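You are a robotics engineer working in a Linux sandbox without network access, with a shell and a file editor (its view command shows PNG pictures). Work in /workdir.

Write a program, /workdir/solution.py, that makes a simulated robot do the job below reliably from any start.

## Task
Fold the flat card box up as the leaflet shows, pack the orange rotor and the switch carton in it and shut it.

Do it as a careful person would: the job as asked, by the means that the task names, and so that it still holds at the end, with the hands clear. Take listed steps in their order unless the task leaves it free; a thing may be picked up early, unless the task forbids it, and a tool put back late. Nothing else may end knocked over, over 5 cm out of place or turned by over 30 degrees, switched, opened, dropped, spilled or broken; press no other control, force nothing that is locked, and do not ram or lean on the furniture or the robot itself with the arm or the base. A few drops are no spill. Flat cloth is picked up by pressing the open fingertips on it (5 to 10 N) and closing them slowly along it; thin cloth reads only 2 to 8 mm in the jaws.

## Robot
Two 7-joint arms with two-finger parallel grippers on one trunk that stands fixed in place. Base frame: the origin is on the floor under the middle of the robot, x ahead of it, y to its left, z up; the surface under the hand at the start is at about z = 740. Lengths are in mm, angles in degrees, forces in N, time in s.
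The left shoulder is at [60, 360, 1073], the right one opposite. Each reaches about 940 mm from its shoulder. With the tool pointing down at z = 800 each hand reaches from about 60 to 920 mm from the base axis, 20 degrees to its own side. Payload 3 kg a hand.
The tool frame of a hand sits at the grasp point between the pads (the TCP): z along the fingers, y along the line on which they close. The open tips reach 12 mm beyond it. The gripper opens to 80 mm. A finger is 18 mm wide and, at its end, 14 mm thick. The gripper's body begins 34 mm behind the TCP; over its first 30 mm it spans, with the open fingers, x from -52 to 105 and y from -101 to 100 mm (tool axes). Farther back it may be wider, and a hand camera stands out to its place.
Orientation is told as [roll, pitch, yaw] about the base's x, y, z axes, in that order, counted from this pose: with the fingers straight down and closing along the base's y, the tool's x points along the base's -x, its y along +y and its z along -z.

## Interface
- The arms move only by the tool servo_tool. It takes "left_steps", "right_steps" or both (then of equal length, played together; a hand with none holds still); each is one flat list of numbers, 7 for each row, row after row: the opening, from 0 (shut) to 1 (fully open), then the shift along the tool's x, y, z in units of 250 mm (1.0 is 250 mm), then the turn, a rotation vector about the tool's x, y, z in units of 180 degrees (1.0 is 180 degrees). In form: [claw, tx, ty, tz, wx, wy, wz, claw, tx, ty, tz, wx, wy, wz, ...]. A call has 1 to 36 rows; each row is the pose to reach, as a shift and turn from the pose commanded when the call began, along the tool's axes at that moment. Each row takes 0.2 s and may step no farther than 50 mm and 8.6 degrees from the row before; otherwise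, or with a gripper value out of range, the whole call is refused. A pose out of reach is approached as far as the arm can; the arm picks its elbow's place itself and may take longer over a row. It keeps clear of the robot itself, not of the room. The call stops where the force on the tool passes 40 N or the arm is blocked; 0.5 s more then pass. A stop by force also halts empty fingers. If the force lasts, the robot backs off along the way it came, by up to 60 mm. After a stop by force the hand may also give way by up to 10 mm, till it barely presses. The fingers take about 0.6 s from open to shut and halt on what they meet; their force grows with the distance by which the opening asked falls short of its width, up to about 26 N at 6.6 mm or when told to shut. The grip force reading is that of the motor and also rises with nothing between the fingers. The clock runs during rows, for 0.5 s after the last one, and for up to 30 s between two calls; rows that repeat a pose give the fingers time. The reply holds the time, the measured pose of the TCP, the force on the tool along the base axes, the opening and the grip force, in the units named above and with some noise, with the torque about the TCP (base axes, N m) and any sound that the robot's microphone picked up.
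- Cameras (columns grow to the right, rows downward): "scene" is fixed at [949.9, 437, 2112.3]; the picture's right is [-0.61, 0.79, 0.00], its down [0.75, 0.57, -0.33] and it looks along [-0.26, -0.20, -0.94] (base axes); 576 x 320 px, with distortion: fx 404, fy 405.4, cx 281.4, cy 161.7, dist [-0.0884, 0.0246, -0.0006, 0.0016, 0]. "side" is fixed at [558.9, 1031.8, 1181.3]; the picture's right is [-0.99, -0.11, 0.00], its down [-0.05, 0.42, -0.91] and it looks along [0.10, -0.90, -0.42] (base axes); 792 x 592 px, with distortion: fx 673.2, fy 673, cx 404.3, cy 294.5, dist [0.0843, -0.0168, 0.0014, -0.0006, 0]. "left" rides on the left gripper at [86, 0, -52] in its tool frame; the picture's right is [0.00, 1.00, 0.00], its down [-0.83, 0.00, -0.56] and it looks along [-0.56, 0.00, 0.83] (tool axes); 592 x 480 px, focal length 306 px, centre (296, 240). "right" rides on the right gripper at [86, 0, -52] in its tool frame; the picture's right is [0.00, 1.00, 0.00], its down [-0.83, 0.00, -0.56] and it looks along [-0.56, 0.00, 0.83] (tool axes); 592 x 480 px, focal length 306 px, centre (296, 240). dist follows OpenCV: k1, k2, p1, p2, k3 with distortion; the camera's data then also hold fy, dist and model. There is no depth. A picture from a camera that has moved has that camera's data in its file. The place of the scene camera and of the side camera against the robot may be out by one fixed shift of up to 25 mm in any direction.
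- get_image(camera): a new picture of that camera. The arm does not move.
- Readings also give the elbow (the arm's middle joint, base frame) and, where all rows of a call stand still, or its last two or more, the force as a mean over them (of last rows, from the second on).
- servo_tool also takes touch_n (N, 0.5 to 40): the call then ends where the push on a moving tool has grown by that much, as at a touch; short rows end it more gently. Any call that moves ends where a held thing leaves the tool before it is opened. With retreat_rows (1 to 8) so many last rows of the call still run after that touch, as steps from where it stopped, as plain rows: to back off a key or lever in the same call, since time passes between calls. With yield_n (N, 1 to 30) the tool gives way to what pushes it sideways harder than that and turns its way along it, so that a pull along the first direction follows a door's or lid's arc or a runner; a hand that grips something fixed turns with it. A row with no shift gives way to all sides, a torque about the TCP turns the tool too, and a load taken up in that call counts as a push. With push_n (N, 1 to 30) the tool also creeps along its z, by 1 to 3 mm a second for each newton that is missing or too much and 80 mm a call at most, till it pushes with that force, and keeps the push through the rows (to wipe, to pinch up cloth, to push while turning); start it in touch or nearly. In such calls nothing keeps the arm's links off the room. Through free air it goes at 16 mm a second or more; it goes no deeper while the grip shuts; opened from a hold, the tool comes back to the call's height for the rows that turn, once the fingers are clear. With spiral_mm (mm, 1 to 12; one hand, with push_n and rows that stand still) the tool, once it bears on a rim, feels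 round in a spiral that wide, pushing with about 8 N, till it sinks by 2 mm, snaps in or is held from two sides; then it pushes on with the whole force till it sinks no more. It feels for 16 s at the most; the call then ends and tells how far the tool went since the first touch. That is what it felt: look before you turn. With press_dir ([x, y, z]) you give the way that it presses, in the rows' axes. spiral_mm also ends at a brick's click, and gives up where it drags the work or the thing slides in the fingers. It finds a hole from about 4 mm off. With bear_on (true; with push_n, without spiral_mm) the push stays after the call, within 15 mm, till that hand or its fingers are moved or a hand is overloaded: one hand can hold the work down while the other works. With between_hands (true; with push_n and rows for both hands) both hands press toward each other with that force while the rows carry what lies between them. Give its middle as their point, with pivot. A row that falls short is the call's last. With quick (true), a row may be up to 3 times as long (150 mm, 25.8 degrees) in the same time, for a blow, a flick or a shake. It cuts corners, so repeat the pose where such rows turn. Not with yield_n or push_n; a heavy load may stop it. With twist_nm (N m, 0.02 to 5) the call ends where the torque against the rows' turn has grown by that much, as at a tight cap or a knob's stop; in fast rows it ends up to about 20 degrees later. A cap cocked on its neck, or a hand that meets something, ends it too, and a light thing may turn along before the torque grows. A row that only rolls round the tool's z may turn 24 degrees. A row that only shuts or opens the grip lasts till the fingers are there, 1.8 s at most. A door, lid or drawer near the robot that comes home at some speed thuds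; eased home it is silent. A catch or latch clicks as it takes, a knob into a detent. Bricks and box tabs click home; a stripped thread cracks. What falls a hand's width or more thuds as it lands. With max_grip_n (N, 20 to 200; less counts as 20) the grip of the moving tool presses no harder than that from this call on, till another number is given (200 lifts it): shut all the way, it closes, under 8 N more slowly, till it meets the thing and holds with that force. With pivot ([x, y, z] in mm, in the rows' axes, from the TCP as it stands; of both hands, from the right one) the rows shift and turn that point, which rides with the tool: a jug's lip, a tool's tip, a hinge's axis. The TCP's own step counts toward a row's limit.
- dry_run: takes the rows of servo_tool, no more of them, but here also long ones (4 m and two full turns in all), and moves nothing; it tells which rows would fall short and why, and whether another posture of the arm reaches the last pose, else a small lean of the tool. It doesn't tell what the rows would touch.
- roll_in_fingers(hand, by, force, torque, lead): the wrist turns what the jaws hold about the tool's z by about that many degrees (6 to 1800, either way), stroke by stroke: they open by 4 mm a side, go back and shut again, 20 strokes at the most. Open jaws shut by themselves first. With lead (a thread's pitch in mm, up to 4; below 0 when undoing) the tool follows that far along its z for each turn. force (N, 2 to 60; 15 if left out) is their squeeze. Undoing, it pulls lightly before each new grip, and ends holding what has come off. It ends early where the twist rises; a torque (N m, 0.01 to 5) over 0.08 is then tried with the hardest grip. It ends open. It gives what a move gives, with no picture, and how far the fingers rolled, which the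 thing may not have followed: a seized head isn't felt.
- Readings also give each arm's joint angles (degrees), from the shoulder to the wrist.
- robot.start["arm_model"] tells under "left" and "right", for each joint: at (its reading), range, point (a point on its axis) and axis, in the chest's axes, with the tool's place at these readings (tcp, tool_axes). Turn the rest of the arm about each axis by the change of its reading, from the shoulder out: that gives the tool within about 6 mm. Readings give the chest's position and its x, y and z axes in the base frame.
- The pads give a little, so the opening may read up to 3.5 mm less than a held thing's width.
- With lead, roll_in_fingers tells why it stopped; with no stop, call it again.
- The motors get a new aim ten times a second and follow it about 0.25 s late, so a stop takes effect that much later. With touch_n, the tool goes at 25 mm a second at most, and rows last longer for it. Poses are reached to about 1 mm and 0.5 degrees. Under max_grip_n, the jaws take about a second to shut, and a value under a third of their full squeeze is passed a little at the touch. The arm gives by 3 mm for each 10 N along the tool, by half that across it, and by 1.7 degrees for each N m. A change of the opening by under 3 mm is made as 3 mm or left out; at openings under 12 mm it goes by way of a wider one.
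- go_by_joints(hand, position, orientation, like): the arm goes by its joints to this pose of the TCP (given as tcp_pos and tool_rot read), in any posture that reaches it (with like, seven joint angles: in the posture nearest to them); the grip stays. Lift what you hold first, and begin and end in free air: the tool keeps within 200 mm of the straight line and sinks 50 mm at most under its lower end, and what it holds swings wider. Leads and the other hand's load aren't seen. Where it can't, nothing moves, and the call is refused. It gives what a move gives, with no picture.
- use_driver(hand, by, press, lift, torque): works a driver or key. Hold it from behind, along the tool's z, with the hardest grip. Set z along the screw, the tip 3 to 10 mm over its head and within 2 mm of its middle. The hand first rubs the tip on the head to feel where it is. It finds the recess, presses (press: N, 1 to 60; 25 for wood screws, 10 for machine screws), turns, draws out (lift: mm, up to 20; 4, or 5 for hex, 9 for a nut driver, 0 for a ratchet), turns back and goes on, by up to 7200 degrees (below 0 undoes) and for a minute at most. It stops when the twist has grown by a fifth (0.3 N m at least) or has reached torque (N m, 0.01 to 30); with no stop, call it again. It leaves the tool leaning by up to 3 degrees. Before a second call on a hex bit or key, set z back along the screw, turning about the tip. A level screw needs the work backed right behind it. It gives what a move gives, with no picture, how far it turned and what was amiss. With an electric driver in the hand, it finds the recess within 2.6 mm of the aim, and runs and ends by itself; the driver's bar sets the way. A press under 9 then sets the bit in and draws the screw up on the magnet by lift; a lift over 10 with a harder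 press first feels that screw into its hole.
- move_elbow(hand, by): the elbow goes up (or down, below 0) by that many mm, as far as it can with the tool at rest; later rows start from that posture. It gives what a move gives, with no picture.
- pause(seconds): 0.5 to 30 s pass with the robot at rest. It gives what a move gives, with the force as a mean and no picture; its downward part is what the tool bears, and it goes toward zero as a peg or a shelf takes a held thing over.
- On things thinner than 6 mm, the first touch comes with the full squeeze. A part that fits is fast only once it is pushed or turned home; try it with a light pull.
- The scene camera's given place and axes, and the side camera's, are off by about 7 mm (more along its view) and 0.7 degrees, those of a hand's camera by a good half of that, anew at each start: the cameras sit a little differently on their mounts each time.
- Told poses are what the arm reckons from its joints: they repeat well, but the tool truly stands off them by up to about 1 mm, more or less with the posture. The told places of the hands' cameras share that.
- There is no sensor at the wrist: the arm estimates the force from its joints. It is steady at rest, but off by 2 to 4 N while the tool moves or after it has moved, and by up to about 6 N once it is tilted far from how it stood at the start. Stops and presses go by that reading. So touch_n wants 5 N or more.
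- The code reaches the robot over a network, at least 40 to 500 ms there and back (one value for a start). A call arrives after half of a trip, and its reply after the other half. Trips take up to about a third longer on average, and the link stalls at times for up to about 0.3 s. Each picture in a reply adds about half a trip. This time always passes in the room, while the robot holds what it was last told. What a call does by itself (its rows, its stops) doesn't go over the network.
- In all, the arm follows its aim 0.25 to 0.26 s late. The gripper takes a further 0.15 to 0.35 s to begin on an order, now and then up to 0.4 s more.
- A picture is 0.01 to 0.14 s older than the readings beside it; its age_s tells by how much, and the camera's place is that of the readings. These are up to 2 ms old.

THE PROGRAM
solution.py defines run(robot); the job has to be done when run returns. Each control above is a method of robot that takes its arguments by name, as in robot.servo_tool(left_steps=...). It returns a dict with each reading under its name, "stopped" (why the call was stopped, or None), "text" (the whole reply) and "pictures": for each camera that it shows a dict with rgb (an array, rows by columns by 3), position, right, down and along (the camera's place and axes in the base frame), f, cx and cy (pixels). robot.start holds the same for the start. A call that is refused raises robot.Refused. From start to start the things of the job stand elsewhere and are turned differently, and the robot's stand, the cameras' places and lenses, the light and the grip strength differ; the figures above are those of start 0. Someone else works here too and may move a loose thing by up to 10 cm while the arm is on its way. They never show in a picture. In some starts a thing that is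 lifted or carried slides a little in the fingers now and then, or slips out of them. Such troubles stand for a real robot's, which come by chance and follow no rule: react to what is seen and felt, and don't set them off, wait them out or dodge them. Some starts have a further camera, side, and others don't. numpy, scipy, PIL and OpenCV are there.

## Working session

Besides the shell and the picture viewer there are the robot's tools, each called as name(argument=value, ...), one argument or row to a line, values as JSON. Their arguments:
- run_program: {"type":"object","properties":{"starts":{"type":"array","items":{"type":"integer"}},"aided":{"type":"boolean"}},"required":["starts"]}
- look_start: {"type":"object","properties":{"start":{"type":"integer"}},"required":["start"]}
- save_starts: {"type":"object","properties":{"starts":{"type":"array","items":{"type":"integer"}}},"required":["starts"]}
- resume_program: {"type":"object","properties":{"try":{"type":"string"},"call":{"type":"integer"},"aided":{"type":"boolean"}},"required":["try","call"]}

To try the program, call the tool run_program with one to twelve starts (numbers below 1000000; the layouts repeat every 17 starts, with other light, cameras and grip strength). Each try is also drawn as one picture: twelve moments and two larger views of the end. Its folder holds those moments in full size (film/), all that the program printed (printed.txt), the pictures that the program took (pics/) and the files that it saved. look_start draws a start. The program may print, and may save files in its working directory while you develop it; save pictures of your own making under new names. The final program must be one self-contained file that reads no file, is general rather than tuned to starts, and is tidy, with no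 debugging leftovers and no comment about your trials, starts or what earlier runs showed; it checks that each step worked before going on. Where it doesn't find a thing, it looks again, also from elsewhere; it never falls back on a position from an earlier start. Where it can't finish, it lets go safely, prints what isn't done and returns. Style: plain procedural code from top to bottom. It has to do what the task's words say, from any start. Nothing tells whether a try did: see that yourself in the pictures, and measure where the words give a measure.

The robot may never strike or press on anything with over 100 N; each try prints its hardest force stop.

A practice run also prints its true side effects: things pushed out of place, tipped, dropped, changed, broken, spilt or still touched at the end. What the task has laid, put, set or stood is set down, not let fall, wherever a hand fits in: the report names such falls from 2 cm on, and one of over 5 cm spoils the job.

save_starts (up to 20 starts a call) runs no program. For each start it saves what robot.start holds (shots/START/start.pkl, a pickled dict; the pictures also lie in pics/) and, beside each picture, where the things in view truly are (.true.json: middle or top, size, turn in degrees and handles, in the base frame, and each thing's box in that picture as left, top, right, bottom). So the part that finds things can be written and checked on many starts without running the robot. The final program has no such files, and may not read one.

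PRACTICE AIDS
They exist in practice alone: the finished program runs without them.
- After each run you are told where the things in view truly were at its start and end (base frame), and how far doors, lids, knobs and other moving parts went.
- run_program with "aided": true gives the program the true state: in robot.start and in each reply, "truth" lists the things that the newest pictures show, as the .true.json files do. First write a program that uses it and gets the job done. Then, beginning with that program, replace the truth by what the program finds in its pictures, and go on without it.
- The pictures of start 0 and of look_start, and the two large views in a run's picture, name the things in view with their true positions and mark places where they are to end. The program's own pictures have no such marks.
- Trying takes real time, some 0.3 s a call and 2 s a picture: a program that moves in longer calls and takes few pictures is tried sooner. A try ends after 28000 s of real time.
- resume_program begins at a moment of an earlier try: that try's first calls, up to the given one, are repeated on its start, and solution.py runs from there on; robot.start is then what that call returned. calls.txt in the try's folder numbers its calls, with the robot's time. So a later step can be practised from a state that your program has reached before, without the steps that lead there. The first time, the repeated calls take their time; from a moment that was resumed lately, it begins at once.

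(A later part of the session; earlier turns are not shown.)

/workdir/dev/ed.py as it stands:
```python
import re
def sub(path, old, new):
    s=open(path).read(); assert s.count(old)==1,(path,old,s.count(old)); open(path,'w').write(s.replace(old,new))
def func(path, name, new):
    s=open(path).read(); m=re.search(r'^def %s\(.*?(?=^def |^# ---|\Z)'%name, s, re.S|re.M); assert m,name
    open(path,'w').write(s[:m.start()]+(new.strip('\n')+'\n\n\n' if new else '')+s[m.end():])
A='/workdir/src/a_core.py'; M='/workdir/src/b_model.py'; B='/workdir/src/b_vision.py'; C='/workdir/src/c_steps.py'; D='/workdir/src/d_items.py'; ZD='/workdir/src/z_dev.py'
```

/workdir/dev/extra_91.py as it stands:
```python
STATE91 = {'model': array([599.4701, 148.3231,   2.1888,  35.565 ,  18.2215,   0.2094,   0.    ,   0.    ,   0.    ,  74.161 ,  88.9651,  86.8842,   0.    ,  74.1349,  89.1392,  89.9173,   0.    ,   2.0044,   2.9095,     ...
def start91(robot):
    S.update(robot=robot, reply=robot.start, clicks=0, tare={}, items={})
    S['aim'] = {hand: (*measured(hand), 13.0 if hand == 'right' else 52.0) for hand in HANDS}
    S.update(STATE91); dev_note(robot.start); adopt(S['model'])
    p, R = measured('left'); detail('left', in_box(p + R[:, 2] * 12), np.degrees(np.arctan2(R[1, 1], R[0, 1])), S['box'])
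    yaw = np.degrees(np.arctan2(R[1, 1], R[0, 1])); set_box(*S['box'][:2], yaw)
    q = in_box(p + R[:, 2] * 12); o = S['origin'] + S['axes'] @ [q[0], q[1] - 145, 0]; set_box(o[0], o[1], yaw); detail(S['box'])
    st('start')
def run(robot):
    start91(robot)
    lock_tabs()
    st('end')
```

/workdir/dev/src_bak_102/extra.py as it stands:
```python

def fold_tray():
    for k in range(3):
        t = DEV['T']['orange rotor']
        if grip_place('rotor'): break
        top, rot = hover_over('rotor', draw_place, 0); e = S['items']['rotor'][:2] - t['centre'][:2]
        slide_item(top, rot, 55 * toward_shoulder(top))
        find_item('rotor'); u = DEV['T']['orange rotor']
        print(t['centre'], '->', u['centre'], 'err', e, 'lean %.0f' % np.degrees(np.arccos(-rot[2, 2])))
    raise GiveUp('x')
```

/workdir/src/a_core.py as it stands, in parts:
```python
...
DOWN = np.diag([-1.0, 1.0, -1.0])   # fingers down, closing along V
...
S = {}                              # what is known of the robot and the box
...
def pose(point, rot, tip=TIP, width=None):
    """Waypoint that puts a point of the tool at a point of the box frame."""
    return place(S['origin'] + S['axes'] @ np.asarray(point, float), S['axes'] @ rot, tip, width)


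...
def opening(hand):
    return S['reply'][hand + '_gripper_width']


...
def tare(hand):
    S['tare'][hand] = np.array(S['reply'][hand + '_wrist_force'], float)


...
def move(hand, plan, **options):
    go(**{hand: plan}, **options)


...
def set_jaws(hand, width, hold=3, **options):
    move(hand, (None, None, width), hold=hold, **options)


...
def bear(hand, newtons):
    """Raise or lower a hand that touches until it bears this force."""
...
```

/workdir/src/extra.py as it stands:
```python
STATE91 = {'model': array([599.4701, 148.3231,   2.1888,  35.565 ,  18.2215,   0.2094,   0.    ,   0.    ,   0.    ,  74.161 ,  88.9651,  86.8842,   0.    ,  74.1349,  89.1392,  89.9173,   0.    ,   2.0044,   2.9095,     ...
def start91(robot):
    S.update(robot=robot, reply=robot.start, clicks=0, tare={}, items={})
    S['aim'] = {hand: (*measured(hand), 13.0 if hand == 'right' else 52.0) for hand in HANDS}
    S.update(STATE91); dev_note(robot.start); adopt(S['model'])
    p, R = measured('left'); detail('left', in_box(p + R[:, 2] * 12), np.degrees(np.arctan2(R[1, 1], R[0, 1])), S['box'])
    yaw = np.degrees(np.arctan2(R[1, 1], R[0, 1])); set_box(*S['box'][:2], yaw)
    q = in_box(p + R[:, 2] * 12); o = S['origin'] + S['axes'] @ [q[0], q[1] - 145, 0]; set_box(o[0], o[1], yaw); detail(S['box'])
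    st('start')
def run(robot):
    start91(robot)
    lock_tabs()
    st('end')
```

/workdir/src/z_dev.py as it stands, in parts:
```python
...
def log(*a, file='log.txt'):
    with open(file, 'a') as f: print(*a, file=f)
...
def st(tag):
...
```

resume_program(
  try="109_start91",
  call=256,
  aided=true,
)

```text
start 91: the program ran to its end; ended at 594 s after 57 calls; force stops 1, the hardest at 44 N; side effects: none; picture: runs/118_start91/film.png
truly, at the start (base frame, mm): flat card box middle [696.0, 204.0, 741.0], turned 1.0 degrees; orange rotor middle [760.0, -114.0, 749.0], turned -116.0 degrees; flat card box inside top [696.0, 205.0, 743.0], turned 1.0 degrees; switch carton middle [602.0, -73.0, 749.0], turned -101.0 degrees; flat card box left back ear middle [577.0, 314.0, 741.0], turned to 0.0 degrees (shut 90.0, open 0.0); flat card box left side middle [578.0, 202.0, 741.0], turned to 0.0 degrees (shut 90.0, open 0.0); flat card box left lid wing middle [585.0, 427.0, 741.0], turned to 0.0 degrees (shut 90.0, open 0.0); flat card box left front ear middle [580.0, 89.0, 741.0], turned to -0.0 degrees (shut 90.0, open 0.0); flat card box back wall middle [695.0, 317.0, 741.0], turned to -0.0 degrees (shut 90.0, open 0.0); flat card box lid middle [693.0, 425.0, 741.0], turned to 0.0 degrees (shut 90.0, open 0.0); flat card box front wall middle [698.0, 90.0, 741.0], turned to -0.0 degrees (shut 90.0, open 0.0); flat card box wall top middle [699.0, 61.0, 741.0], turned to -0.0 degrees (shut 90.0, open 0.0); flat card box inner wall middle [699.0, 31.0, 741.0], turned to -0.0 degrees (shut 90.0, open 0.0); red t-shirt middle [754.0, -760.0, 742.0], its own corners (two of the hem, then the upper outer ends) [[494.0, -943.0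, 742.0], [494.0, -578.0, 743.0], [881.0, -486.0, 743.0], [881.0, -1035.0, 743.0]], the middle of its top edge [978.0, -760.0, 742.0], 100% lying open; flat card box right back ear middle [813.0, 318.0, 741.0], turned to 0.0 degrees (shut 90.0, open 0.0); flat card box lid flap middle [691.0, 528.0, 741.0], turned to 0.0 degrees (shut 90.0, open 0.0)
truly, at the end (base frame, mm): flat card box middle [601.0, 150.0, 742.0], turned 2.0 degrees; orange rotor middle [760.0, -114.0, 749.0], turned -116.0 degrees; flat card box inside top [601.0, 152.0, 743.0], turned 2.0 degrees; switch carton middle [546.0, -170.0, 749.0], turned -100.0 degrees; flat card box front wall middle [605.0, 63.0, 768.0], turned to 89.5 degrees (shut 90.0, open 0.0); flat card box inner wall middle [604.0, 70.0, 769.0], turned to 91.3 degrees (shut 90.0, open 0.0); flat card box wall top middle [604.0, 66.0, 795.0], turned to 87.9 degrees (shut 90.0, open 0.0); flat card box back wall middle [596.0, 263.0, 742.0], turned to -0.1 degrees (shut 90.0, open 0.0); flat card box left back ear middle [535.0, 232.0, 768.0], turned to 86.7 degrees (shut 90.0, open 0.0); flat card box right back ear middle [660.0, 235.0, 768.0], turned to 91.1 degrees (shut 90.0, open 0.0); flat card box left side middle [509.0, 146.0, 768.0], turned to 89.2 degrees (shut 90.0, open 0.0); flat card box right side middle [693.0, 154.0, 768.0], turned to 89.2 degrees (shut 90.0, open 0.0); flat card box lid middle [592.0, 371.0, 741.0], turned to 0.1 degrees (shut 90.0, open 0.0); flat card box left lid wing middle [484.0, 370.0, 742.0], turned to 0.1 degrees (shut 90.0, open 0.0); flat card box right lid wing middle [699.0, 379.0, 742.0], turned to 0.1 degrees (shut 90.0, open 0.0); flat card box lid flap middle [588.0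, 474.0, 742.0], turned to 0.0 degrees (shut 90.0, open 0.0)
truly, parts that move: flat card box left back ear turns from 90 (shut) to 0 (open) degrees: 0 at the start, 0 to 87.5 on the way, 86.7 at the end; flat card box left side turns from 90 (shut) to 0 (open) degrees: 0 at the start, 0 to 89.2 on the way, 89.2 at the end; flat card box left lid wing turns from 90 (shut) to 0 (open) degrees: 0 at the start, 0 to 0.1 on the way, 0.1 at the end; flat card box left front ear turns from 90 (shut) to 0 (open) degrees: -0 at the start, -0 to 90.5 on the way, 89.6 at the end; flat card box back wall turns from 90 (shut) to 0 (open) degrees: -0 at the start, -1.3 to 0.9 on the way, -0.1 at the end; flat card box lid turns from 90 (shut) to 0 (open) degrees: 0 at the start, -0.7 to 1.1 on the way, 0.1 at the end; flat card box front wall turns from 90 (shut) to 0 (open) degrees: -0 at the start, -0 to 90.5 on the way, 89.5 at the end; flat card box wall top turns from 90 (shut) to 0 (open) degrees: -0 at the start, -0 to 88.6 on the way, 87.9 at the end
```

resume_program(
  try="105_start80",
  call=294,
  aided=true,
)

```text
start 80: the program ran to its end; ended at 497 s after 11 calls; force stops 0; side effects: none; picture: runs/119_start80/film.png
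truly, at the start (base frame, mm): flat card box middle [652.0, 215.0, 741.0], turned 29.0 degrees; orange rotor middle [752.0, -101.0, 749.0], turned 27.0 degrees; flat card box inside top [652.0, 217.0, 743.0], turned 29.0 degrees; switch carton middle [580.0, -40.0, 749.0], turned -43.0 degrees; flat card box back wall middle [597.0, 314.0, 741.0], turned to -0.0 degrees (shut 90.0, open 0.0); flat card box left back ear middle [494.0, 256.0, 741.0], turned to 0.0 degrees (shut 90.0, open 0.0); flat card box lid middle [544.0, 408.0, 741.0], turned to -0.0 degrees (shut 90.0, open 0.0); flat card box left lid wing middle [449.0, 359.0, 741.0], turned to 0.0 degrees (shut 90.0, open 0.0); flat card box right back ear middle [700.0, 371.0, 741.0], turned to 0.0 degrees (shut 90.0, open 0.0); flat card box left side middle [549.0, 157.0, 741.0], turned to 0.0 degrees (shut 90.0, open 0.0); flat card box right lid wing middle [636.0, 464.0, 741.0], turned to 0.0 degrees (shut 90.0, open 0.0); flat card box left front ear middle [605.0, 59.0, 741.0], turned to -0.0 degrees (shut 90.0, open 0.0); flat card box right side middle [755.0, 273.0, 741.0], turned to -0.0 degrees (shut 90.0, open 0.0); flat card box lid flap middle [493.0, 498.0, 741.0], turned to 0.0 degrees (shut 90.0, open 0.0); flat card box front wall middle [708.0, 117.0, 741.0], turned to -0.0 degrees (shut 90.0, open 0.0); flat card box inner wall middle [737.0, 65.0, 741.0], turned to -0.0 degrees (shut 90.0, open 0.0)
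truly, at the end (base frame, mm): flat card box middle [554.0, 158.0, 742.0], turned 2.0 degrees; orange rotor middle [752.0, -101.0, 749.0], turned 27.0 degrees; flat card box inside top [554.0, 159.0, 743.0], turned 2.0 degrees; switch carton middle [634.0, -135.0, 749.0], turned -43.0 degrees; flat card box front wall middle [557.0, 71.0, 768.0], turned to 89.5 degrees (shut 90.0, open 0.0); flat card box inner wall middle [557.0, 78.0, 768.0], turned to 89.6 degrees (shut 90.0, open 0.0); flat card box wall top middle [557.0, 74.0, 795.0], turned to 89.7 degrees (shut 90.0, open 0.0); flat card box left front ear middle [494.0, 72.0, 768.0], turned to 89.6 degrees (shut 90.0, open 0.0); flat card box right front ear middle [619.0, 77.0, 768.0], turned to 89.6 degrees (shut 90.0, open 0.0); flat card box back wall middle [549.0, 271.0, 742.0], turned to -0.0 degrees (shut 90.0, open 0.0); flat card box left back ear middle [488.0, 238.0, 768.0], turned to 91.5 degrees (shut 90.0, open 0.0); flat card box right back ear middle [613.0, 242.0, 768.0], turned to 91.3 degrees (shut 90.0, open 0.0); flat card box left side middle [462.0, 154.0, 768.0], turned to 89.2 degrees (shut 90.0, open 0.0); flat card box right side middle [645.0, 161.0, 768.0], turned to 89.2 degrees (shut 90.0, open 0.0); flat card box lid middle [545.0, 379.0, 741.0], turned to 0.0 degrees (shut 90.0, open 0.0); flat card box left lid wing middle [438.0, 378.0, 742.0], turned to 0.1 degrees (shut 90.0, open 0.0)
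truly, parts that move: flat card box back wall turns from 90 (shut) to 0 (open) degrees: -0 at the start, -0 to 0.6 on the way, -0 at the end; flat card box left back ear turns from 90 (shut) to 0 (open) degrees: 0 at the start, 0 to 91.7 on the way, 91.5 at the end; flat card box lid turns from 90 (shut) to 0 (open) degrees: -0 at the start, -0 to -0 on the way, 0 at the end; flat card box left lid wing turns from 90 (shut) to 0 (open) degrees: 0 at the start, 0 to 0.1 on the way, 0.1 at the end; flat card box right back ear turns from 90 (shut) to 0 (open) degrees: 0 at the start, 0 to 91.5 on the way, 91.3 at the end; flat card box left side turns from 90 (shut) to 0 (open) degrees: 0 at the start, 0 to 89.2 on the way, 89.2 at the end; flat card box right lid wing turns from 90 (shut) to 0 (open) degrees: 0 at the start, 0 to 0 on the way, 0 at the end; flat card box left front ear turns from 90 (shut) to 0 (open) degrees: -0 at the start, -0 to 91.6 on the way, 89.6 at the end
```

```bash
cd /workdir; dev/RR 118_start91 3 70 130 | sed -E 's/L\([-0-9 ]+\) //'; dev/RR 119_start80 3 70 130 | sed -E 's/L\([-0-9 ]+\) //'
```

```text
start R 0 -81 13.4 F 0 1 4 w14 | 1 0 y2 Ns=88 Fs=88 NF=90 NB=88 FB=92 fw=90 wt=61 iw=113
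z15 w13.0 R 0 -81 14.4 F 0 0 1 w13 | 0 0 y2 iw=114
z15 w7.5 R 0 -81 14.3 F 0 0 1 w9 | 0 2 y2 iw=118
z4 w7.5 R 0 -81 13.9 F -4 -4 20 w9 | 0 2 y2 
 >> row 6 (right hand): the force on the tool passed its limit at 44 N 
z19 w13.0 R 1 -81 18.4 F 2 1 -1 w12 | 1 0 y2 t1 wt=59 iw=116
z19 w6.0 R 1 -81 18.2 F 3 1 -1 w9 | 1 2 y2 wt=60 iw=119 bw=-1
z4 w6.0 R 1 -81 13.5 F -4 -3 21 w9 | 1 2 y2 bw=-0
z-1 w6.0 R 2 -80 13.3 F -8 -6 30 w9 | 1 3 y2 
z8 w6.0 R 2 -80 13.2 F 0 1 12 w9 | 2 3 y2 
z0 w6.0 R 2 -80 13.2 F -7 -4 28 w9 | 2 3 y2 
z1 w13.0 R 3 -79 12.0 F -1 -1 20 w13 | 2 2 y2 wt=69 iw=108
z-1 w13.0 R 3 -79 12.0 F -3 -2 24 w13 | 2 2 y2 NF=90
z15 w15.5 R 1 -81 14.4 F -1 2 0 w16 | 1 -1 y2 wt=64
z15 w11.0 R 1 -81 14.4 F 0 2 0 w14 | 1 0 y2 NF=90 wt=60 iw=114
z15 w13.0 R 1 -81 14.4 F 1 2 0 w13 | 1 1 y2 iw=115
z15 w8.5 R 1 -81 14.4 F 1 2 0 w9 | 1 2 y2 wt=61 iw=118
z4 w8.5 R 1 -80 12.7 F -3 -3 17 w9 | 1 3 y2 
z-1 w8.5 R 2 -80 12.6 F -7 -6 27 w9 | 2 3 y2 wt=62 iw=117
z8 w8.5 R 2 -80 12.6 F 1 1 9 w9 | 2 3 y2 
z0 w8.5 R 2 -80 12.4 F -4 -3 24 w9 | 2 3 y2 
z1 w13.0 R 2 -79 11.9 F -4 -1 22 w13 | 2 3 y2 wt=69 iw=108
z-1 w13.0 R 2 -78 11.9 F -4 -2 24 w13 | 2 3 y2 
z22 w13.0 R 0 -80 21.5 F 1 0 0 w13 | 1 0 y2 t2 wt=64 iw=111 bw=1 lid=1
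z22 w5.0 R 0 -80 21.2 F 1 0 0 w9 | 1 3 y2 iw=116 bw=-1 lid=-1
z4 w5.0 R 1 -80 13.2 F -3 -1 19 w9 | 1 3 y2 bw=-0
z-1 w5.0 R 1 -80 13.1 F -8 -6 31 w9 | 2 3 y2 
z8 w5.0 R 1 -80 13.1 F -1 0 12 w9 | 2 3 y2 
z0 w5.0 R 1 -80 13.1 F -7 -4 27 w9 | 2 3 y2 
z1 w13.0 R 2 -79 11.9 F -2 0 20 w14 | 2 2 y3 wt=72 iw=102
z-1 w13.0 R 2 -79 11.9 F -6 -3 25 w14 | 2 2 y3 
z15 w15.5 R 1 -81 14.8 F 1 2 -1 w14 | 1 0 y2 t1 wt=65 iw=108
z15 w11.0 R 0 -81 16.0 F 0 1 0 w14 | 0 0 y2 wt=61 iw=112
z17 w13.0 R 1 -81 17.8 F 1 0 0 w13 | 0 0 y2 t1 iw=114
z17 w6.0 R 1 -81 17.7 F 1 0 0 w9 | 0 2 y2 wt=62 iw=117
z4 w6.0 R 1 -80 15.8 F -5 -4 22 w9 | 1 3 y3 
z-1 w6.0 R 2 -80 15.3 F -9 -8 30 w9 | 1 3 y3 
z8 w6.0 R 2 -80 15.2 F 0 -2 13 w9 | 1 3 y3 wt=64 iw=116
z0 w6.0 R 2 -80 15.2 F -5 -6 27 w9 | 1 3 y3 
z1 w13.0 R 2 -79 11.7 F -3 -2 19 w15 | 1 2 y3 wt=73 iw=99
z-1 w13.0 R 2 -79 11.8 F -4 -4 22 w15 | 1 2 y3 iw=100
 >> row 7 (right hand): the held thing left the tool
z15 w13.0 R 0 -81 14.4 F 1 1 2 w12 | 0 1 y2 t1 wt=69 iw=107 lid=0
z15 w7.5 R 0 -81 15.1 F 1 0 1 w9 | 0 2 y2 wt=70 iw=110
z4 w7.5 R 0 -80 12.0 F -3 -3 16 w9 | 0 3 y2 
z-1 w7.5 R 0 -80 11.9 F -7 -5 25 w9 | 0 3 y2 
z8 w7.5 R 1 -80 11.9 F 0 0 8 w9 | 0 3 y2 wt=71
z0 w7.5 R 1 -80 11.9 F -6 -5 24 w9 | 1 3 y2 iw=109
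 >> heard: click, click
z1 w13.0 R 1 -78 10.6 F -3 0 18 w13 | 1 4 y2 wt=80 iw=99
z9 w13.2 R 0 -80 11.0 F 1 0 5 w13 | 1 3 y2 
z15 w16.0 R 0 -80 15.2 F 2 0 0 w16 | 1 3 y2 
z-1 w16.0 R 1 -79 10.8 F -6 -3 23 w16 | 1 3 y2 Ns=89 Fs=89 wt=81 iw=98
end R 0 -81 16.2 F 0 1 0 w70 | 1 3 y2 
start R 2 -79 15.0 F 0 1 4 w20 | 1 -1 y3 Ns=89 Fs=89 NF=90 FF=90 NB=92 FB=92 fw=89 wt=86 iw=79
z15 w13.0 R 0 -81 15.2 F 2 2 5 w20 | 1 -2 y2 NF=91 FF=91 fw=90 wt=80 iw=85
z15 w7.5 R 0 -81 15.2 F 1 0 6 w18 | 1 -2 y2 wt=77 iw=91
z19 w13.0 R -1 -82 17.1 F 1 0 -1 w16 | 0 -2 y2 t1 NF=90 FF=90 wt=75 iw=95
z19 w6.0 R -1 -81 17.3 F 1 -1 0 w10 | 0 2 y2 t1 wt=69 iw=109
 >> heard: click, click
z4 w6.0 R 0 -81 10.8 F -4 -3 16 w10 | 0 3 y2 wt=81 iw=100
z9 w9.5 R 0 -81 10.7 F -1 -2 8 w10 | 0 3 y2 wt=82 iw=98
z15 w16.0 R -1 -82 12.4 F 2 0 -1 w16 | 0 2 y2 iw=96
z-1 w16.0 R 0 -79 9.9 F -7 -5 25 w16 | 1 3 y2 wt=90 iw=90
end R -1 -81 13.6 F 1 -2 0 w70 | 1 3 y2 
```

```bash
cd /workdir; cp dev/extra_91.py src/extra.py; cat >> src/extra.py <<'EOF'
def lock_tabs():
    def at(z, width):
        move('right', pose([0, -81, z], DOWN, width=width), step=2, hold=4)
        st('z%d w%.1f %.1f' % (z, width, opening('right')))
    at(15, 13); at(15, 7.5); at(4, 7.5); at(1, 13); at(-1, 13)
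    for z, width in ((-1, 7), (-1, 13), (-1, 8.5), (-1, 12), (1, 6), (-2, 6), (-2, 12.5), (2, 7), (-2, 7), (-2, 12), (-2, 9), (6, 9), (-2, 9), (-2, 13)):
        if S['clicks'] < 2:
            at(z, width)
EOF
./mk vision
```

```text
(no output)
```

resume_program(
  try="109_start91",
  call=256,
  aided=true,
)

```text
start 91: the program ran to its end; ended at 474 s after 5 calls; force stops 0; side effects: spares roll is still touched; picture: runs/120_start91/film.png
truly, at the start (base frame, mm): flat card box middle [696.0, 204.0, 741.0], turned 1.0 degrees; orange rotor middle [760.0, -114.0, 749.0], turned -116.0 degrees; flat card box inside top [696.0, 205.0, 743.0], turned 1.0 degrees; switch carton middle [602.0, -73.0, 749.0], turned -101.0 degrees; flat card box left back ear middle [577.0, 314.0, 741.0], turned to 0.0 degrees (shut 90.0, open 0.0); flat card box left side middle [578.0, 202.0, 741.0], turned to 0.0 degrees (shut 90.0, open 0.0); flat card box left lid wing middle [585.0, 427.0, 741.0], turned to 0.0 degrees (shut 90.0, open 0.0); flat card box left front ear middle [580.0, 89.0, 741.0], turned to -0.0 degrees (shut 90.0, open 0.0); flat card box back wall middle [695.0, 317.0, 741.0], turned to -0.0 degrees (shut 90.0, open 0.0); flat card box lid middle [693.0, 425.0, 741.0], turned to 0.0 degrees (shut 90.0, open 0.0); flat card box front wall middle [698.0, 90.0, 741.0], turned to -0.0 degrees (shut 90.0, open 0.0); flat card box wall top middle [699.0, 61.0, 741.0], turned to -0.0 degrees (shut 90.0, open 0.0); flat card box inner wall middle [699.0, 31.0, 741.0], turned to -0.0 degrees (shut 90.0, open 0.0); red t-shirt middle [754.0, -760.0, 742.0], its own corners (two of the hem, then the upper outer ends) [[494.0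, -943.0, 742.0], [494.0, -578.0, 743.0], [881.0, -486.0, 743.0], [881.0, -1035.0, 743.0]], the middle of its top edge [978.0, -760.0, 742.0], 100% lying open; flat card box right back ear middle [813.0, 318.0, 741.0], turned to 0.0 degrees (shut 90.0, open 0.0); flat card box lid flap middle [691.0, 528.0, 741.0], turned to 0.0 degrees (shut 90.0, open 0.0)
truly, at the end (base frame, mm): flat card box middle [601.0, 150.0, 741.0], turned 2.0 degrees; orange rotor middle [760.0, -114.0, 749.0], turned -116.0 degrees; flat card box inside top [601.0, 152.0, 743.0], turned 2.0 degrees; switch carton middle [546.0, -170.0, 749.0], turned -100.0 degrees; flat card box front wall middle [604.0, 64.0, 768.0], turned to 90.5 degrees (shut 90.0, open 0.0); flat card box inner wall middle [604.0, 71.0, 770.0], turned to 99.6 degrees (shut 90.0, open 0.0); flat card box wall top middle [604.0, 67.0, 795.0], turned to 79.5 degrees (shut 90.0, open 0.0); flat card box left front ear middle [542.0, 64.0, 769.0], turned to 90.1 degrees (shut 90.0, open 0.0); flat card box back wall middle [597.0, 263.0, 741.0], turned to 0.0 degrees (shut 90.0, open 0.0); flat card box left back ear middle [535.0, 232.0, 769.0], turned to 87.3 degrees (shut 90.0, open 0.0); flat card box right back ear middle [661.0, 235.0, 769.0], turned to 91.7 degrees (shut 90.0, open 0.0); flat card box right side middle [693.0, 153.0, 768.0], turned to 88.8 degrees (shut 90.0, open 0.0); flat card box left side middle [509.0, 146.0, 768.0], turned to 88.8 degrees (shut 90.0, open 0.0); flat card box lid middle [593.0, 371.0, 741.0], turned to -0.0 degrees (shut 90.0, open 0.0); flat card box left lid wing middle [485.0, 370.0, 742.0], turned to 0.1 degrees (shut 90.0, open 0.0); flat card box right lid wing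 middle [700.0, 378.0, 742.0], turned to 0.1 degrees (shut 90.0, open 0.0)
truly, parts that move: flat card box left back ear turns from 90 (shut) to 0 (open) degrees: 0 at the start, 0 to 87.5 on the way, 87.3 at the end; flat card box left side turns from 90 (shut) to 0 (open) degrees: 0 at the start, 0 to 88.8 on the way, 88.8 at the end; flat card box left lid wing turns from 90 (shut) to 0 (open) degrees: 0 at the start, 0 to 0.1 on the way, 0.1 at the end; flat card box left front ear turns from 90 (shut) to 0 (open) degrees: -0 at the start, -0 to 90.1 on the way, 90.1 at the end; flat card box back wall turns from 90 (shut) to 0 (open) degrees: -0 at the start, -0.1 to 0.2 on the way, 0 at the end; flat card box lid turns from 90 (shut) to 0 (open) degrees: 0 at the start, 0 to 0.1 on the way, -0 at the end; flat card box front wall turns from 90 (shut) to 0 (open) degrees: -0 at the start, -0 to 90.5 on the way, 90.5 at the end; flat card box wall top turns from 90 (shut) to 0 (open) degrees: -0 at the start, -0 to 79.5 on the way, 79.5 at the end
```

```bash
cd /workdir; dev/RR 120_start91 3 70 130 | sed -E 's/L\([-0-9 ]+\) //'
```

```text
start R 0 -81 13.4 F 0 1 4 w14 | 1 0 y2 Ns=88 Fs=88 NF=90 NB=88 FB=92 fw=90 wt=61 iw=113
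z15 w13.0 12.8 R 0 -81 14.4 F 0 0 1 w13 | 0 0 y2 iw=114
z15 w7.5 8.8 R 0 -81 14.3 F 0 0 1 w9 | 0 2 y2 iw=118
z4 w7.5 8.8 R 0 -81 13.9 F -4 -4 20 w9 | 0 2 y2 
z1 w13.0 13.2 R 2 -79 11.0 F 0 0 17 w13 | 1 3 y2 wt=78 iw=101
 >> heard: click, click
z-1 w13.0 13.2 R 1 -79 10.8 F -3 -3 22 w13 | 1 3 y2 wt=80 iw=100
end R 1 -79 10.8 F -3 -3 22 w13 | 1 3 y2 
```

```bash
cd /workdir; sed -i 's/at(4, 7.5); at(1, 13)/at(4, 7.5); at(0, 7.5); at(1, 13)/' src/extra.py; ./mk vision
```

```text
(no output)
```

resume_program(
  try="109_start91",
  call=256,
  aided=true,
)

```text
start 91: the program crashed; ended at 471 s after 4 calls; force stops 1, the hardest at 40 N; side effects: spares front is still touched; spares inner is still touched; spares roll is still touched; picture: runs/121_start91/film.png
truly, at the start (base frame, mm): flat card box middle [696.0, 204.0, 741.0], turned 1.0 degrees; orange rotor middle [760.0, -114.0, 749.0], turned -116.0 degrees; flat card box inside top [696.0, 205.0, 743.0], turned 1.0 degrees; switch carton middle [602.0, -73.0, 749.0], turned -101.0 degrees; flat card box left back ear middle [577.0, 314.0, 741.0], turned to 0.0 degrees (shut 90.0, open 0.0); flat card box left side middle [578.0, 202.0, 741.0], turned to 0.0 degrees (shut 90.0, open 0.0); flat card box left lid wing middle [585.0, 427.0, 741.0], turned to 0.0 degrees (shut 90.0, open 0.0); flat card box left front ear middle [580.0, 89.0, 741.0], turned to -0.0 degrees (shut 90.0, open 0.0); flat card box back wall middle [695.0, 317.0, 741.0], turned to -0.0 degrees (shut 90.0, open 0.0); flat card box lid middle [693.0, 425.0, 741.0], turned to 0.0 degrees (shut 90.0, open 0.0); flat card box front wall middle [698.0, 90.0, 741.0], turned to -0.0 degrees (shut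 90.0, open 0.0); flat card box wall top middle [699.0, 61.0, 741.0], turned to -0.0 degrees (shut 90.0, open 0.0); flat card box inner wall middle [699.0, 31.0, 741.0], turned to -0.0 degrees (shut 90.0, open 0.0); red t-shirt middle [754.0, -760.0, 742.0], its own corners (two of the hem, then the upper outer ends) [[494.0, -943.0, 742.0], [494.0, -578.0, 743.0], [881.0, -486.0, 743.0], [881.0, -1035.0, 743.0]], the middle of its top edge [978.0, -760.0, 742.0], 100% lying open; flat card box right back ear middle [813.0, 318.0, 741.0], turned to 0.0 degrees (shut 90.0, open 0.0); flat card box lid flap middle [691.0, 528.0, 741.0], turned to 0.0 degrees (shut 90.0, open 0.0)
truly, at the end (base frame, mm): flat card box middle [600.0, 150.0, 742.0], turned 2.0 degrees; orange rotor middle [760.0, -114.0, 749.0], turned -116.0 degrees; flat card box inside top [600.0, 152.0, 743.0], turned 2.0 degrees; switch carton middle [546.0, -170.0, 749.0], turned -100.0 degrees; flat card box front wall middle [604.0, 64.0, 768.0], turned to 90.2 degrees (shut 90.0, open 0.0); flat card box inner wall middle [603.0, 70.0, 771.0], turned to 115.1 degrees (shut 90.0, open 0.0); flat card box wall top middle [604.0, 67.0, 796.0], turned to 64.7 degrees (shut 90.0, open 0.0); flat card box left front ear middle [541.0, 64.0, 769.0], turned to 89.8 degrees (shut 90.0, open 0.0); flat card box back wall middle [596.0, 263.0, 742.0], turned to -0.0 degrees (shut 90.0, open 0.0); flat card box left back ear middle [534.0, 232.0, 769.0], turned to 87.4 degrees (shut 90.0, open 0.0); flat card box right back ear middle [660.0, 235.0, 769.0], turned to 91.8 degrees (shut 90.0, open 0.0); flat card box right side middle [693.0, 154.0, 768.0], turned to 88.1 degrees (shut 90.0, open 0.0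); flat card box left side middle [508.0, 146.0, 768.0], turned to 88.1 degrees (shut 90.0, open 0.0); flat card box lid middle [592.0, 371.0, 742.0], turned to 0.0 degrees (shut 90.0, open 0.0); flat card box left lid wing middle [484.0, 370.0, 742.0], turned to 0.1 degrees (shut 90.0, open 0.0); flat card box right lid wing middle [699.0, 379.0, 742.0], turned to 0.1 degrees (shut 90.0, open 0.0)
truly, parts that move: flat card box left back ear turns from 90 (shut) to 0 (open) degrees: 0 at the start, 0 to 87.5 on the way, 87.4 at the end; flat card box left side turns from 90 (shut) to 0 (open) degrees: 0 at the start, 0 to 88.1 on the way, 88.1 at the end; flat card box left lid wing turns from 90 (shut) to 0 (open) degrees: 0 at the start, 0 to 0.1 on the way, 0.1 at the end; flat card box left front ear turns from 90 (shut) to 0 (open) degrees: -0 at the start, -0 to 89.9 on the way, 89.8 at the end; flat card box back wall turns from 90 (shut) to 0 (open) degrees: -0 at the start, -0.1 to 0.2 on the way, -0 at the end; flat card box lid turns from 90 (shut) to 0 (open) degrees: 0 at the start, 0 to 0.1 on the way, 0 at the end; flat card box front wall turns from 90 (shut) to 0 (open) degrees: -0 at the start, -0 to 90.4 on the way, 90.2 at the end; flat card box wall top turns from 90 (shut) to 0 (open) degrees: -0 at the start, -0 to 64.7 on the way, 64.7 at the end
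Traceback (most recent call last):
  File "solution.py", line 1703, in run
    lock_tabs()
    ~~~~~~~~~^^
  File "solution.py", line 1709, in lock_tabs
    at(15, 13); at(15, 7.5); at(4, 7.5); at(0, 7.5); at(1, 13); at(-1, 13)
                                         ~~^^^^^^^^
  File "solution.py", line 1707, in at
    move('right', pose([0, -81, z], DOWN, width=width), step=2, hold=4)
    ~~~~^^^^^^^^^^^^^^^^^^^^^^^^^^^^^^^^^^^^^^^^^^^^^^^^^^^^^^^^^^^^^^^
  File "solution.py", line 190, in move
    go(**{hand: plan}, **options)
    ~~^^^^^^^^^^^^^^^^^^^^^^^^^^^
  File "solution.py", line 176, in go
    raise Trouble(reply['stopped'].split(' (the readings')[0])
<run_path>.Trouble: stopped in row 5 (right hand): the force on the tool passed its limit at 40 N
```

```bash
cd /workdir; dev/RR 121_start91 3 70 130 | sed -E 's/L\([-0-9 ]+\) //'
```

```text
start R 0 -81 13.4 F 0 1 4 w14 | 1 0 y2 Ns=88 Fs=88 NF=90 NB=88 FB=92 fw=90 wt=61 iw=113
z15 w13.0 12.8 R 0 -81 14.4 F 0 0 1 w13 | 0 0 y2 iw=114
z15 w7.5 8.8 R 0 -81 14.3 F 0 0 1 w9 | 0 2 y2 iw=118
z4 w7.5 8.8 R 0 -81 13.9 F -4 -4 20 w9 | 0 2 y2 
 >> row 5 (right hand): the force on the tool passed its limit at 40 N 
```

```bash
cd /workdir; cp dev/extra_91.py src/extra.py; cat >> src/extra.py <<'EOF'
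def lock_tabs():
    def at(z, width):
        try:
            move('right', pose([0, -81, z], DOWN, width=width), step=2, hold=4)
        except Trouble: pass
        st('z%d w%.1f %.1f' % (z, width, opening('right')))
    at(15, 15); at(3, 15); at(0, 15)
    for z, width in ((2, 7), (0, 13), (2, 8.5), (0, 12), (4, 6), (0, 13), (6, 6), (1, 13), (2, 7), (0, 12), (1, 9), (0, 13), (8, 6), (4, 6), (1, 13), (0, 13)):
        if S['clicks'] < 2:
            at(z, width)
EOF
./mk vision
```

```text
(no output)
```

resume_program(
  try="109_start91",
  call=256,
  aided=true,
)

```text
start 91: the program ran to its end; ended at 473 s after 5 calls; force stops 0; side effects: spares roll is still touched; picture: runs/122_start91/film.png
truly, at the start (base frame, mm): flat card box middle [696.0, 204.0, 741.0], turned 1.0 degrees; orange rotor middle [760.0, -114.0, 749.0], turned -116.0 degrees; flat card box inside top [696.0, 205.0, 743.0], turned 1.0 degrees; switch carton middle [602.0, -73.0, 749.0], turned -101.0 degrees; flat card box left back ear middle [577.0, 314.0, 741.0], turned to 0.0 degrees (shut 90.0, open 0.0); flat card box left side middle [578.0, 202.0, 741.0], turned to 0.0 degrees (shut 90.0, open 0.0); flat card box left lid wing middle [585.0, 427.0, 741.0], turned to 0.0 degrees (shut 90.0, open 0.0); flat card box left front ear middle [580.0, 89.0, 741.0], turned to -0.0 degrees (shut 90.0, open 0.0); flat card box back wall middle [695.0, 317.0, 741.0], turned to -0.0 degrees (shut 90.0, open 0.0); flat card box lid middle [693.0, 425.0, 741.0], turned to 0.0 degrees (shut 90.0, open 0.0); flat card box front wall middle [698.0, 90.0, 741.0], turned to -0.0 degrees (shut 90.0, open 0.0); flat card box wall top middle [699.0, 61.0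, 741.0], turned to -0.0 degrees (shut 90.0, open 0.0); flat card box inner wall middle [699.0, 31.0, 741.0], turned to -0.0 degrees (shut 90.0, open 0.0); red t-shirt middle [754.0, -760.0, 742.0], its own corners (two of the hem, then the upper outer ends) [[494.0, -943.0, 742.0], [494.0, -578.0, 743.0], [881.0, -486.0, 743.0], [881.0, -1035.0, 743.0]], the middle of its top edge [978.0, -760.0, 742.0], 100% lying open; flat card box right back ear middle [813.0, 318.0, 741.0], turned to 0.0 degrees (shut 90.0, open 0.0); flat card box lid flap middle [691.0, 528.0, 741.0], turned to 0.0 degrees (shut 90.0, open 0.0)
truly, at the end (base frame, mm): flat card box middle [600.0, 151.0, 741.0], turned 2.0 degrees; orange rotor middle [760.0, -114.0, 749.0], turned -116.0 degrees; flat card box inside top [600.0, 153.0, 743.0], turned 2.0 degrees; switch carton middle [546.0, -170.0, 749.0], turned -100.0 degrees; flat card box front wall middle [604.0, 65.0, 768.0], turned to 90.5 degrees (shut 90.0, open 0.0); flat card box inner wall middle [603.0, 72.0, 769.0], turned to 98.5 degrees (shut 90.0, open 0.0); flat card box wall top middle [604.0, 68.0, 795.0], turned to 80.6 degrees (shut 90.0, open 0.0); flat card box left front ear middle [541.0, 65.0, 769.0], turned to 90.0 degrees (shut 90.0, open 0.0); flat card box back wall middle [595.0, 264.0, 741.0], turned to 0.0 degrees (shut 90.0, open 0.0); flat card box left back ear middle [534.0, 233.0, 769.0], turned to 87.3 degrees (shut 90.0, open 0.0); flat card box right back ear middle [659.0, 236.0, 769.0], turned to 91.7 degrees (shut 90.0, open 0.0); flat card box right side middle [692.0, 155.0, 768.0], turned to 88.9 degrees (shut 90.0, open 0.0); flat card box left side middle [508.0, 147.0, 768.0], turned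 to 88.9 degrees (shut 90.0, open 0.0); flat card box lid middle [591.0, 372.0, 741.0], turned to -0.0 degrees (shut 90.0, open 0.0); flat card box right lid wing middle [698.0, 380.0, 742.0], turned to 0.1 degrees (shut 90.0, open 0.0); flat card box left lid wing middle [483.0, 371.0, 742.0], turned to 0.1 degrees (shut 90.0, open 0.0)
truly, parts that move: flat card box left back ear turns from 90 (shut) to 0 (open) degrees: 0 at the start, 0 to 87.5 on the way, 87.3 at the end; flat card box left side turns from 90 (shut) to 0 (open) degrees: 0 at the start, 0 to 88.9 on the way, 88.9 at the end; flat card box left lid wing turns from 90 (shut) to 0 (open) degrees: 0 at the start, 0 to 0.1 on the way, 0.1 at the end; flat card box left front ear turns from 90 (shut) to 0 (open) degrees: -0 at the start, -0 to 90 on the way, 90 at the end; flat card box back wall turns from 90 (shut) to 0 (open) degrees: -0 at the start, -0.1 to 0.2 on the way, 0 at the end; flat card box lid turns from 90 (shut) to 0 (open) degrees: 0 at the start, 0 to 0.1 on the way, -0 at the end; flat card box front wall turns from 90 (shut) to 0 (open) degrees: -0 at the start, -0 to 90.5 on the way, 90.5 at the end; flat card box wall top turns from 90 (shut) to 0 (open) degrees: -0 at the start, -0 to 80.6 on the way, 80.6 at the end
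```

```bash
cd /workdir; dev/RR 122_start91 3 70 130 | sed -E 's/L\([-0-9 ]+\) //'
```

```text
start R 0 -81 13.4 F 0 1 4 w14 | 1 0 y2 Ns=88 Fs=88 NF=90 NB=88 FB=92 fw=90 wt=61 iw=113
z15 w15.0 13.6 R -1 -81 14.4 F 0 1 1 w14 | -1 0 y2 
z3 w15.0 14.4 R 0 -80 12.3 F -5 -4 20 w14 | 0 1 y2 wt=66 iw=107
z0 w15.0 14.4 R 0 -79 11.9 F -5 -3 25 w14 | 0 1 y2 wt=70 iw=104
z2 w7.0 9.2 R 1 -79 11.5 F -3 -1 20 w9 | 0 4 y2 wt=73 iw=107
 >> heard: click, click
z0 w13.0 13.2 R 1 -78 10.6 F -3 -2 22 w13 | 0 4 y2 Ns=89 Fs=89 wt=81 iw=98
end R 1 -78 10.6 F -3 -2 22 w13 | 0 4 y2 
```

```bash
cd /workdir; cp dev/extra_91.py src/extra.py; python3 - <<'EOF'
exec(open('dev/ed.py').read())
func(C, 'lock_tabs', '''def lock_tabs():
    """Squeeze the double wall flat and press it down under the palm until its tabs click home."""
    def at(z, width):
        move('right', pose([0, -81, z], DOWN, width=width), step=2, hold=4)
        st('z%d w%.1f' % (z, width))  #dev

    def work_down(width):
        """Shutting the jaws under the press draws the tabs over their slots; opening them lets the wall sink."""
        for z, jaws in ((4, width), (1, 13), (0, 13), (2, 7), (0, 13), (2, 6), (0, 13)):
            if S['clicks'] < 2:
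                at(z, jaws)

    for z, width in ((15, 7.5), (19, 6), (15, 8.5), (22, 5), (17, 6), (22, 5), (15, 7.5), (19, 6), (15, 5)):
        if S['clicks'] >= 2:
            break
        at(z, 13)
        at(z, width)
        try:
            if opening('right') < 12:
                work_down(width)
        except Trouble as trouble:
            print('pressing the tabs in: %s' % trouble)
            log('JOLT tabs')  #dev
    if S['clicks']:     # the tabs click before they are all the way in
        at(9, opening('right'))
        at(15, 16)
        tare('right')
        at(-1, 16)
        bear('right', 31)
        st('home')  #dev
    move('right', pose([0, -81, 16], DOWN), step=4)
    set_jaws('right', 70, hold=4)
''')
EOF
./mk vision; sed -n '/^def lock_tabs/,/^def front_stands/p' src/c_steps.py
```

```text
def lock_tabs():
    """Squeeze the double wall flat and press it down under the palm until its tabs click home."""
    def at(z, width):
        move('right', pose([0, -81, z], DOWN, width=width), step=2, hold=4)
        st('z%d w%.1f' % (z, width))  #dev

    def work_down(width):
        """Shutting the jaws under the press draws the tabs over their slots; opening them lets the wall sink."""
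        for z, jaws in ((4, width), (1, 13), (0, 13), (2, 7), (0, 13), (2, 6), (0, 13)):
            if S['clicks'] < 2:
                at(z, jaws)

    for z, width in ((15, 7.5), (19, 6), (15, 8.5), (22, 5), (17, 6), (22, 5), (15, 7.5), (19, 6), (15, 5)):
        if S['clicks'] >= 2:
            break
        at(z, 13)
        at(z, width)
        try:
            if opening('right') < 12:
                work_down(width)
        except Trouble as trouble:
            print('pressing the tabs in: %s' % trouble)
            log('JOLT tabs')  #dev
    if S['clicks']:     # the tabs click before they are all the way in
        at(9, opening('right'))
        at(15, 16)
        tare('right')
        at(-1, 16)
        bear('right', 31)
        st('home')  #dev
    move('right', pose([0, -81, 16], DOWN), step=4)
    set_jaws('right', 70, hold=4)


def front_bend():
    return sum(map(angle, FRONT))


def front_stands():
```

resume_program(
  try="109_start91",
  call=256,
  aided=true,
)

```text
start 91: the program ran to its end; ended at 497 s after 16 calls; force stops 0; side effects: none; picture: runs/123_start91/film.png
truly, at the start (base frame, mm): flat card box middle [696.0, 204.0, 741.0], turned 1.0 degrees; orange rotor middle [760.0, -114.0, 749.0], turned -116.0 degrees; flat card box inside top [696.0, 205.0, 743.0], turned 1.0 degrees; switch carton middle [602.0, -73.0, 749.0], turned -101.0 degrees; flat card box left back ear middle [577.0, 314.0, 741.0], turned to 0.0 degrees (shut 90.0, open 0.0); flat card box left side middle [578.0, 202.0, 741.0], turned to 0.0 degrees (shut 90.0, open 0.0); flat card box left lid wing middle [585.0, 427.0, 741.0], turned to 0.0 degrees (shut 90.0, open 0.0); flat card box left front ear middle [580.0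, 89.0, 741.0], turned to -0.0 degrees (shut 90.0, open 0.0); flat card box back wall middle [695.0, 317.0, 741.0], turned to -0.0 degrees (shut 90.0, open 0.0); flat card box lid middle [693.0, 425.0, 741.0], turned to 0.0 degrees (shut 90.0, open 0.0); flat card box front wall middle [698.0, 90.0, 741.0], turned to -0.0 degrees (shut 90.0, open 0.0); flat card box wall top middle [699.0, 61.0, 741.0], turned to -0.0 degrees (shut 90.0, open 0.0); flat card box inner wall middle [699.0, 31.0, 741.0], turned to -0.0 degrees (shut 90.0, open 0.0); red t-shirt middle [754.0, -760.0, 742.0], its own corners (two of the hem, then the upper outer ends) [[494.0, -943.0, 742.0], [494.0, -578.0, 743.0], [881.0, -486.0, 743.0], [881.0, -1035.0, 743.0]], the middle of its top edge [978.0, -760.0, 742.0], 100% lying open; flat card box right back ear middle [813.0, 318.0, 741.0], turned to 0.0 degrees (shut 90.0, open 0.0); flat card box lid flap middle [691.0, 528.0, 741.0], turned to 0.0 degrees (shut 90.0, open 0.0)
truly, at the end (base frame, mm): flat card box middle [600.0, 150.0, 742.0], turned 2.0 degrees; orange rotor middle [760.0, -114.0, 749.0], turned -116.0 degrees; flat card box inside top [600.0, 152.0, 743.0], turned 2.0 degrees; switch carton middle [546.0, -170.0, 749.0], turned -100.0 degrees; flat card box front wall middle [604.0, 64.0, 768.0], turned to 89.5 degrees (shut 90.0, open 0.0); flat card box inner wall middle [603.0, 71.0, 769.0], turned to 90.9 degrees (shut 90.0, open 0.0); flat card box wall top middle [604.0, 67.0, 795.0], turned to 88.3 degrees (shut 90.0, open 0.0); flat card box back wall middle [596.0, 264.0, 742.0], turned to -0.1 degrees (shut 90.0, open 0.0); flat card box left back ear middle [534.0, 232.0, 769.0], turned to 87.2 degrees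 (shut 90.0, open 0.0); flat card box right back ear middle [660.0, 235.0, 769.0], turned to 91.6 degrees (shut 90.0, open 0.0); flat card box left side middle [508.0, 147.0, 768.0], turned to 89.2 degrees (shut 90.0, open 0.0); flat card box right side middle [692.0, 154.0, 768.0], turned to 89.2 degrees (shut 90.0, open 0.0); flat card box lid middle [592.0, 371.0, 741.0], turned to 0.1 degrees (shut 90.0, open 0.0); flat card box left lid wing middle [484.0, 371.0, 742.0], turned to 0.1 degrees (shut 90.0, open 0.0); flat card box right lid wing middle [699.0, 379.0, 742.0], turned to 0.1 degrees (shut 90.0, open 0.0); flat card box lid flap middle [588.0, 475.0, 742.0], turned to 0.0 degrees (shut 90.0, open 0.0)
truly, parts that move: flat card box left back ear turns from 90 (shut) to 0 (open) degrees: 0 at the start, 0 to 87.5 on the way, 87.2 at the end; flat card box left side turns from 90 (shut) to 0 (open) degrees: 0 at the start, 0 to 89.2 on the way, 89.2 at the end; flat card box left lid wing turns from 90 (shut) to 0 (open) degrees: 0 at the start, 0 to 0.1 on the way, 0.1 at the end; flat card box left front ear turns from 90 (shut) to 0 (open) degrees: -0 at the start, -0 to 90.5 on the way, 89.6 at the end; flat card box back wall turns from 90 (shut) to 0 (open) degrees: -0 at the start, -0.3 to 0.2 on the way, -0.1 at the end; flat card box lid turns from 90 (shut) to 0 (open) degrees: 0 at the start, 0 to 0.1 on the way, 0.1 at the end; flat card box front wall turns from 90 (shut) to 0 (open) degrees: -0 at the start, -0 to 90.5 on the way, 89.5 at the end; flat card box wall top turns from 90 (shut) to 0 (open) degrees: -0 at the start, -0 to 88.4 on the way, 88.3 at the end
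```

resume_program(
  try="105_start81",
  call=254,
  aided=true,
)

```text
start 81: the program ran to its end; ended at 424 s after 8 calls; force stops 1, the hardest at 40 N; side effects: none; picture: runs/124_start81/film.png
truly, at the start (base frame, mm): flat card box middle [587.0, 126.0, 741.0], turned 17.0 degrees; orange rotor middle [758.0, -135.0, 749.0], turned 65.0 degrees; flat card box inside top [587.0, 128.0, 743.0], turned 17.0 degrees; switch carton middle [556.0, -208.0, 749.0], turned 16.0 degrees; flat card box back wall middle [554.0, 235.0, 741.0], turned to -0.0 degrees (shut 90.0, open 0.0); flat card box left back ear middle [442.0, 200.0, 741.0], turned to 0.0 degrees (shut 90.0, open 0.0); flat card box left side middle [474.0, 92.0, 741.0], turned to 0.0 degrees (shut 90.0, open 0.0); flat card box lid middle [523.0, 338.0, 741.0], turned to 0.0 degrees (shut 90.0, open 0.0); flat card box left lid wing middle [419.0, 310.0, 741.0], turned to 0.0 degrees (shut 90.0, open 0.0); flat card box right back ear middle [668.0, 268.0, 741.0], turned to 0.0 degrees (shut 90.0, open 0.0); flat card box right side middle [700.0, 161.0, 741.0], turned to 0.0 degrees (shut 90.0, open 0.0); flat card box front wall middle [620.0, 18.0, 741.0], turned to -0.0 degrees (shut 90.0, open 0.0); flat card box left front ear middle [507.0, -16.0, 741.0], turned to -0.0 degrees (shut 90.0, open 0.0); flat card box right lid wing middle [625.0, 373.0, 741.0], turned to 0.0 degrees (shut 90.0, open 0.0); flat card box wall top middle [629.0, -11.0, 741.0], turned to -0.0 degrees (shut 90.0, open 0.0); flat card box inner wall middle [638.0, -39.0, 741.0], turned to -0.0 degrees (shut 90.0, open 0.0)
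truly, at the end (base frame, mm): flat card box middle [496.0, 164.0, 742.0], turned 2.0 degrees; orange rotor middle [758.0, -135.0, 749.0], turned 65.0 degrees; flat card box inside top [496.0, 165.0, 743.0], turned 2.0 degrees; switch carton middle [556.0, -208.0, 749.0], turned 16.0 degrees; flat card box front wall middle [499.0, 77.0, 768.0], turned to 89.5 degrees (shut 90.0, open 0.0); flat card box inner wall middle [499.0, 84.0, 768.0], turned to 89.4 degrees (shut 90.0, open 0.0); flat card box wall top middle [499.0, 80.0, 795.0], turned to 89.8 degrees (shut 90.0, open 0.0); flat card box left front ear middle [437.0, 78.0, 768.0], turned to 89.6 degrees (shut 90.0, open 0.0); flat card box right front ear middle [562.0, 83.0, 768.0], turned to 89.6 degrees (shut 90.0, open 0.0); flat card box back wall middle [491.0, 277.0, 742.0], turned to -0.0 degrees (shut 90.0, open 0.0); flat card box left back ear middle [430.0, 245.0, 768.0], turned to 89.0 degrees (shut 90.0, open 0.0); flat card box right back ear middle [555.0, 250.0, 768.0], turned to 88.8 degrees (shut 90.0, open 0.0); flat card box left side middle [404.0, 160.0, 768.0], turned to 89.2 degrees (shut 90.0, open 0.0); flat card box right side middle [588.0, 167.0, 768.0], turned to 89.2 degrees (shut 90.0, open 0.0); flat card box lid middle [487.0, 385.0, 741.0], turned to 0.0 degrees (shut 90.0, open 0.0); flat card box left lid wing middle [379.0, 384.0, 742.0], turned to 0.1 degrees (shut 90.0, open 0.0)
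truly, parts that move: flat card box back wall turns from 90 (shut) to 0 (open) degrees: -0 at the start, -0.2 to 0.1 on the way, -0 at the end; flat card box left back ear turns from 90 (shut) to 0 (open) degrees: 0 at the start, -1.7 to 169.8 on the way, 89 at the end; flat card box left side turns from 90 (shut) to 0 (open) degrees: 0 at the start, -0.8 to 135.7 on the way, 89.2 at the end; flat card box lid turns from 90 (shut) to 0 (open) degrees: 0 at the start, 0 to 0.1 on the way, 0 at the end; flat card box left lid wing turns from 90 (shut) to 0 (open) degrees: 0 at the start, 0 to 0.1 on the way, 0.1 at the end; flat card box right back ear turns from 90 (shut) to 0 (open) degrees: 0 at the start, -0.3 to 172 on the way, 88.8 at the end; flat card box right side turns from 90 (shut) to 0 (open) degrees: 0 at the start, 0 to 134.4 on the way, 89.2 at the end; flat card box front wall turns from 90 (shut) to 0 (open) degrees: -0 at the start, -0 to 90.5 on the way, 89.5 at the end
```

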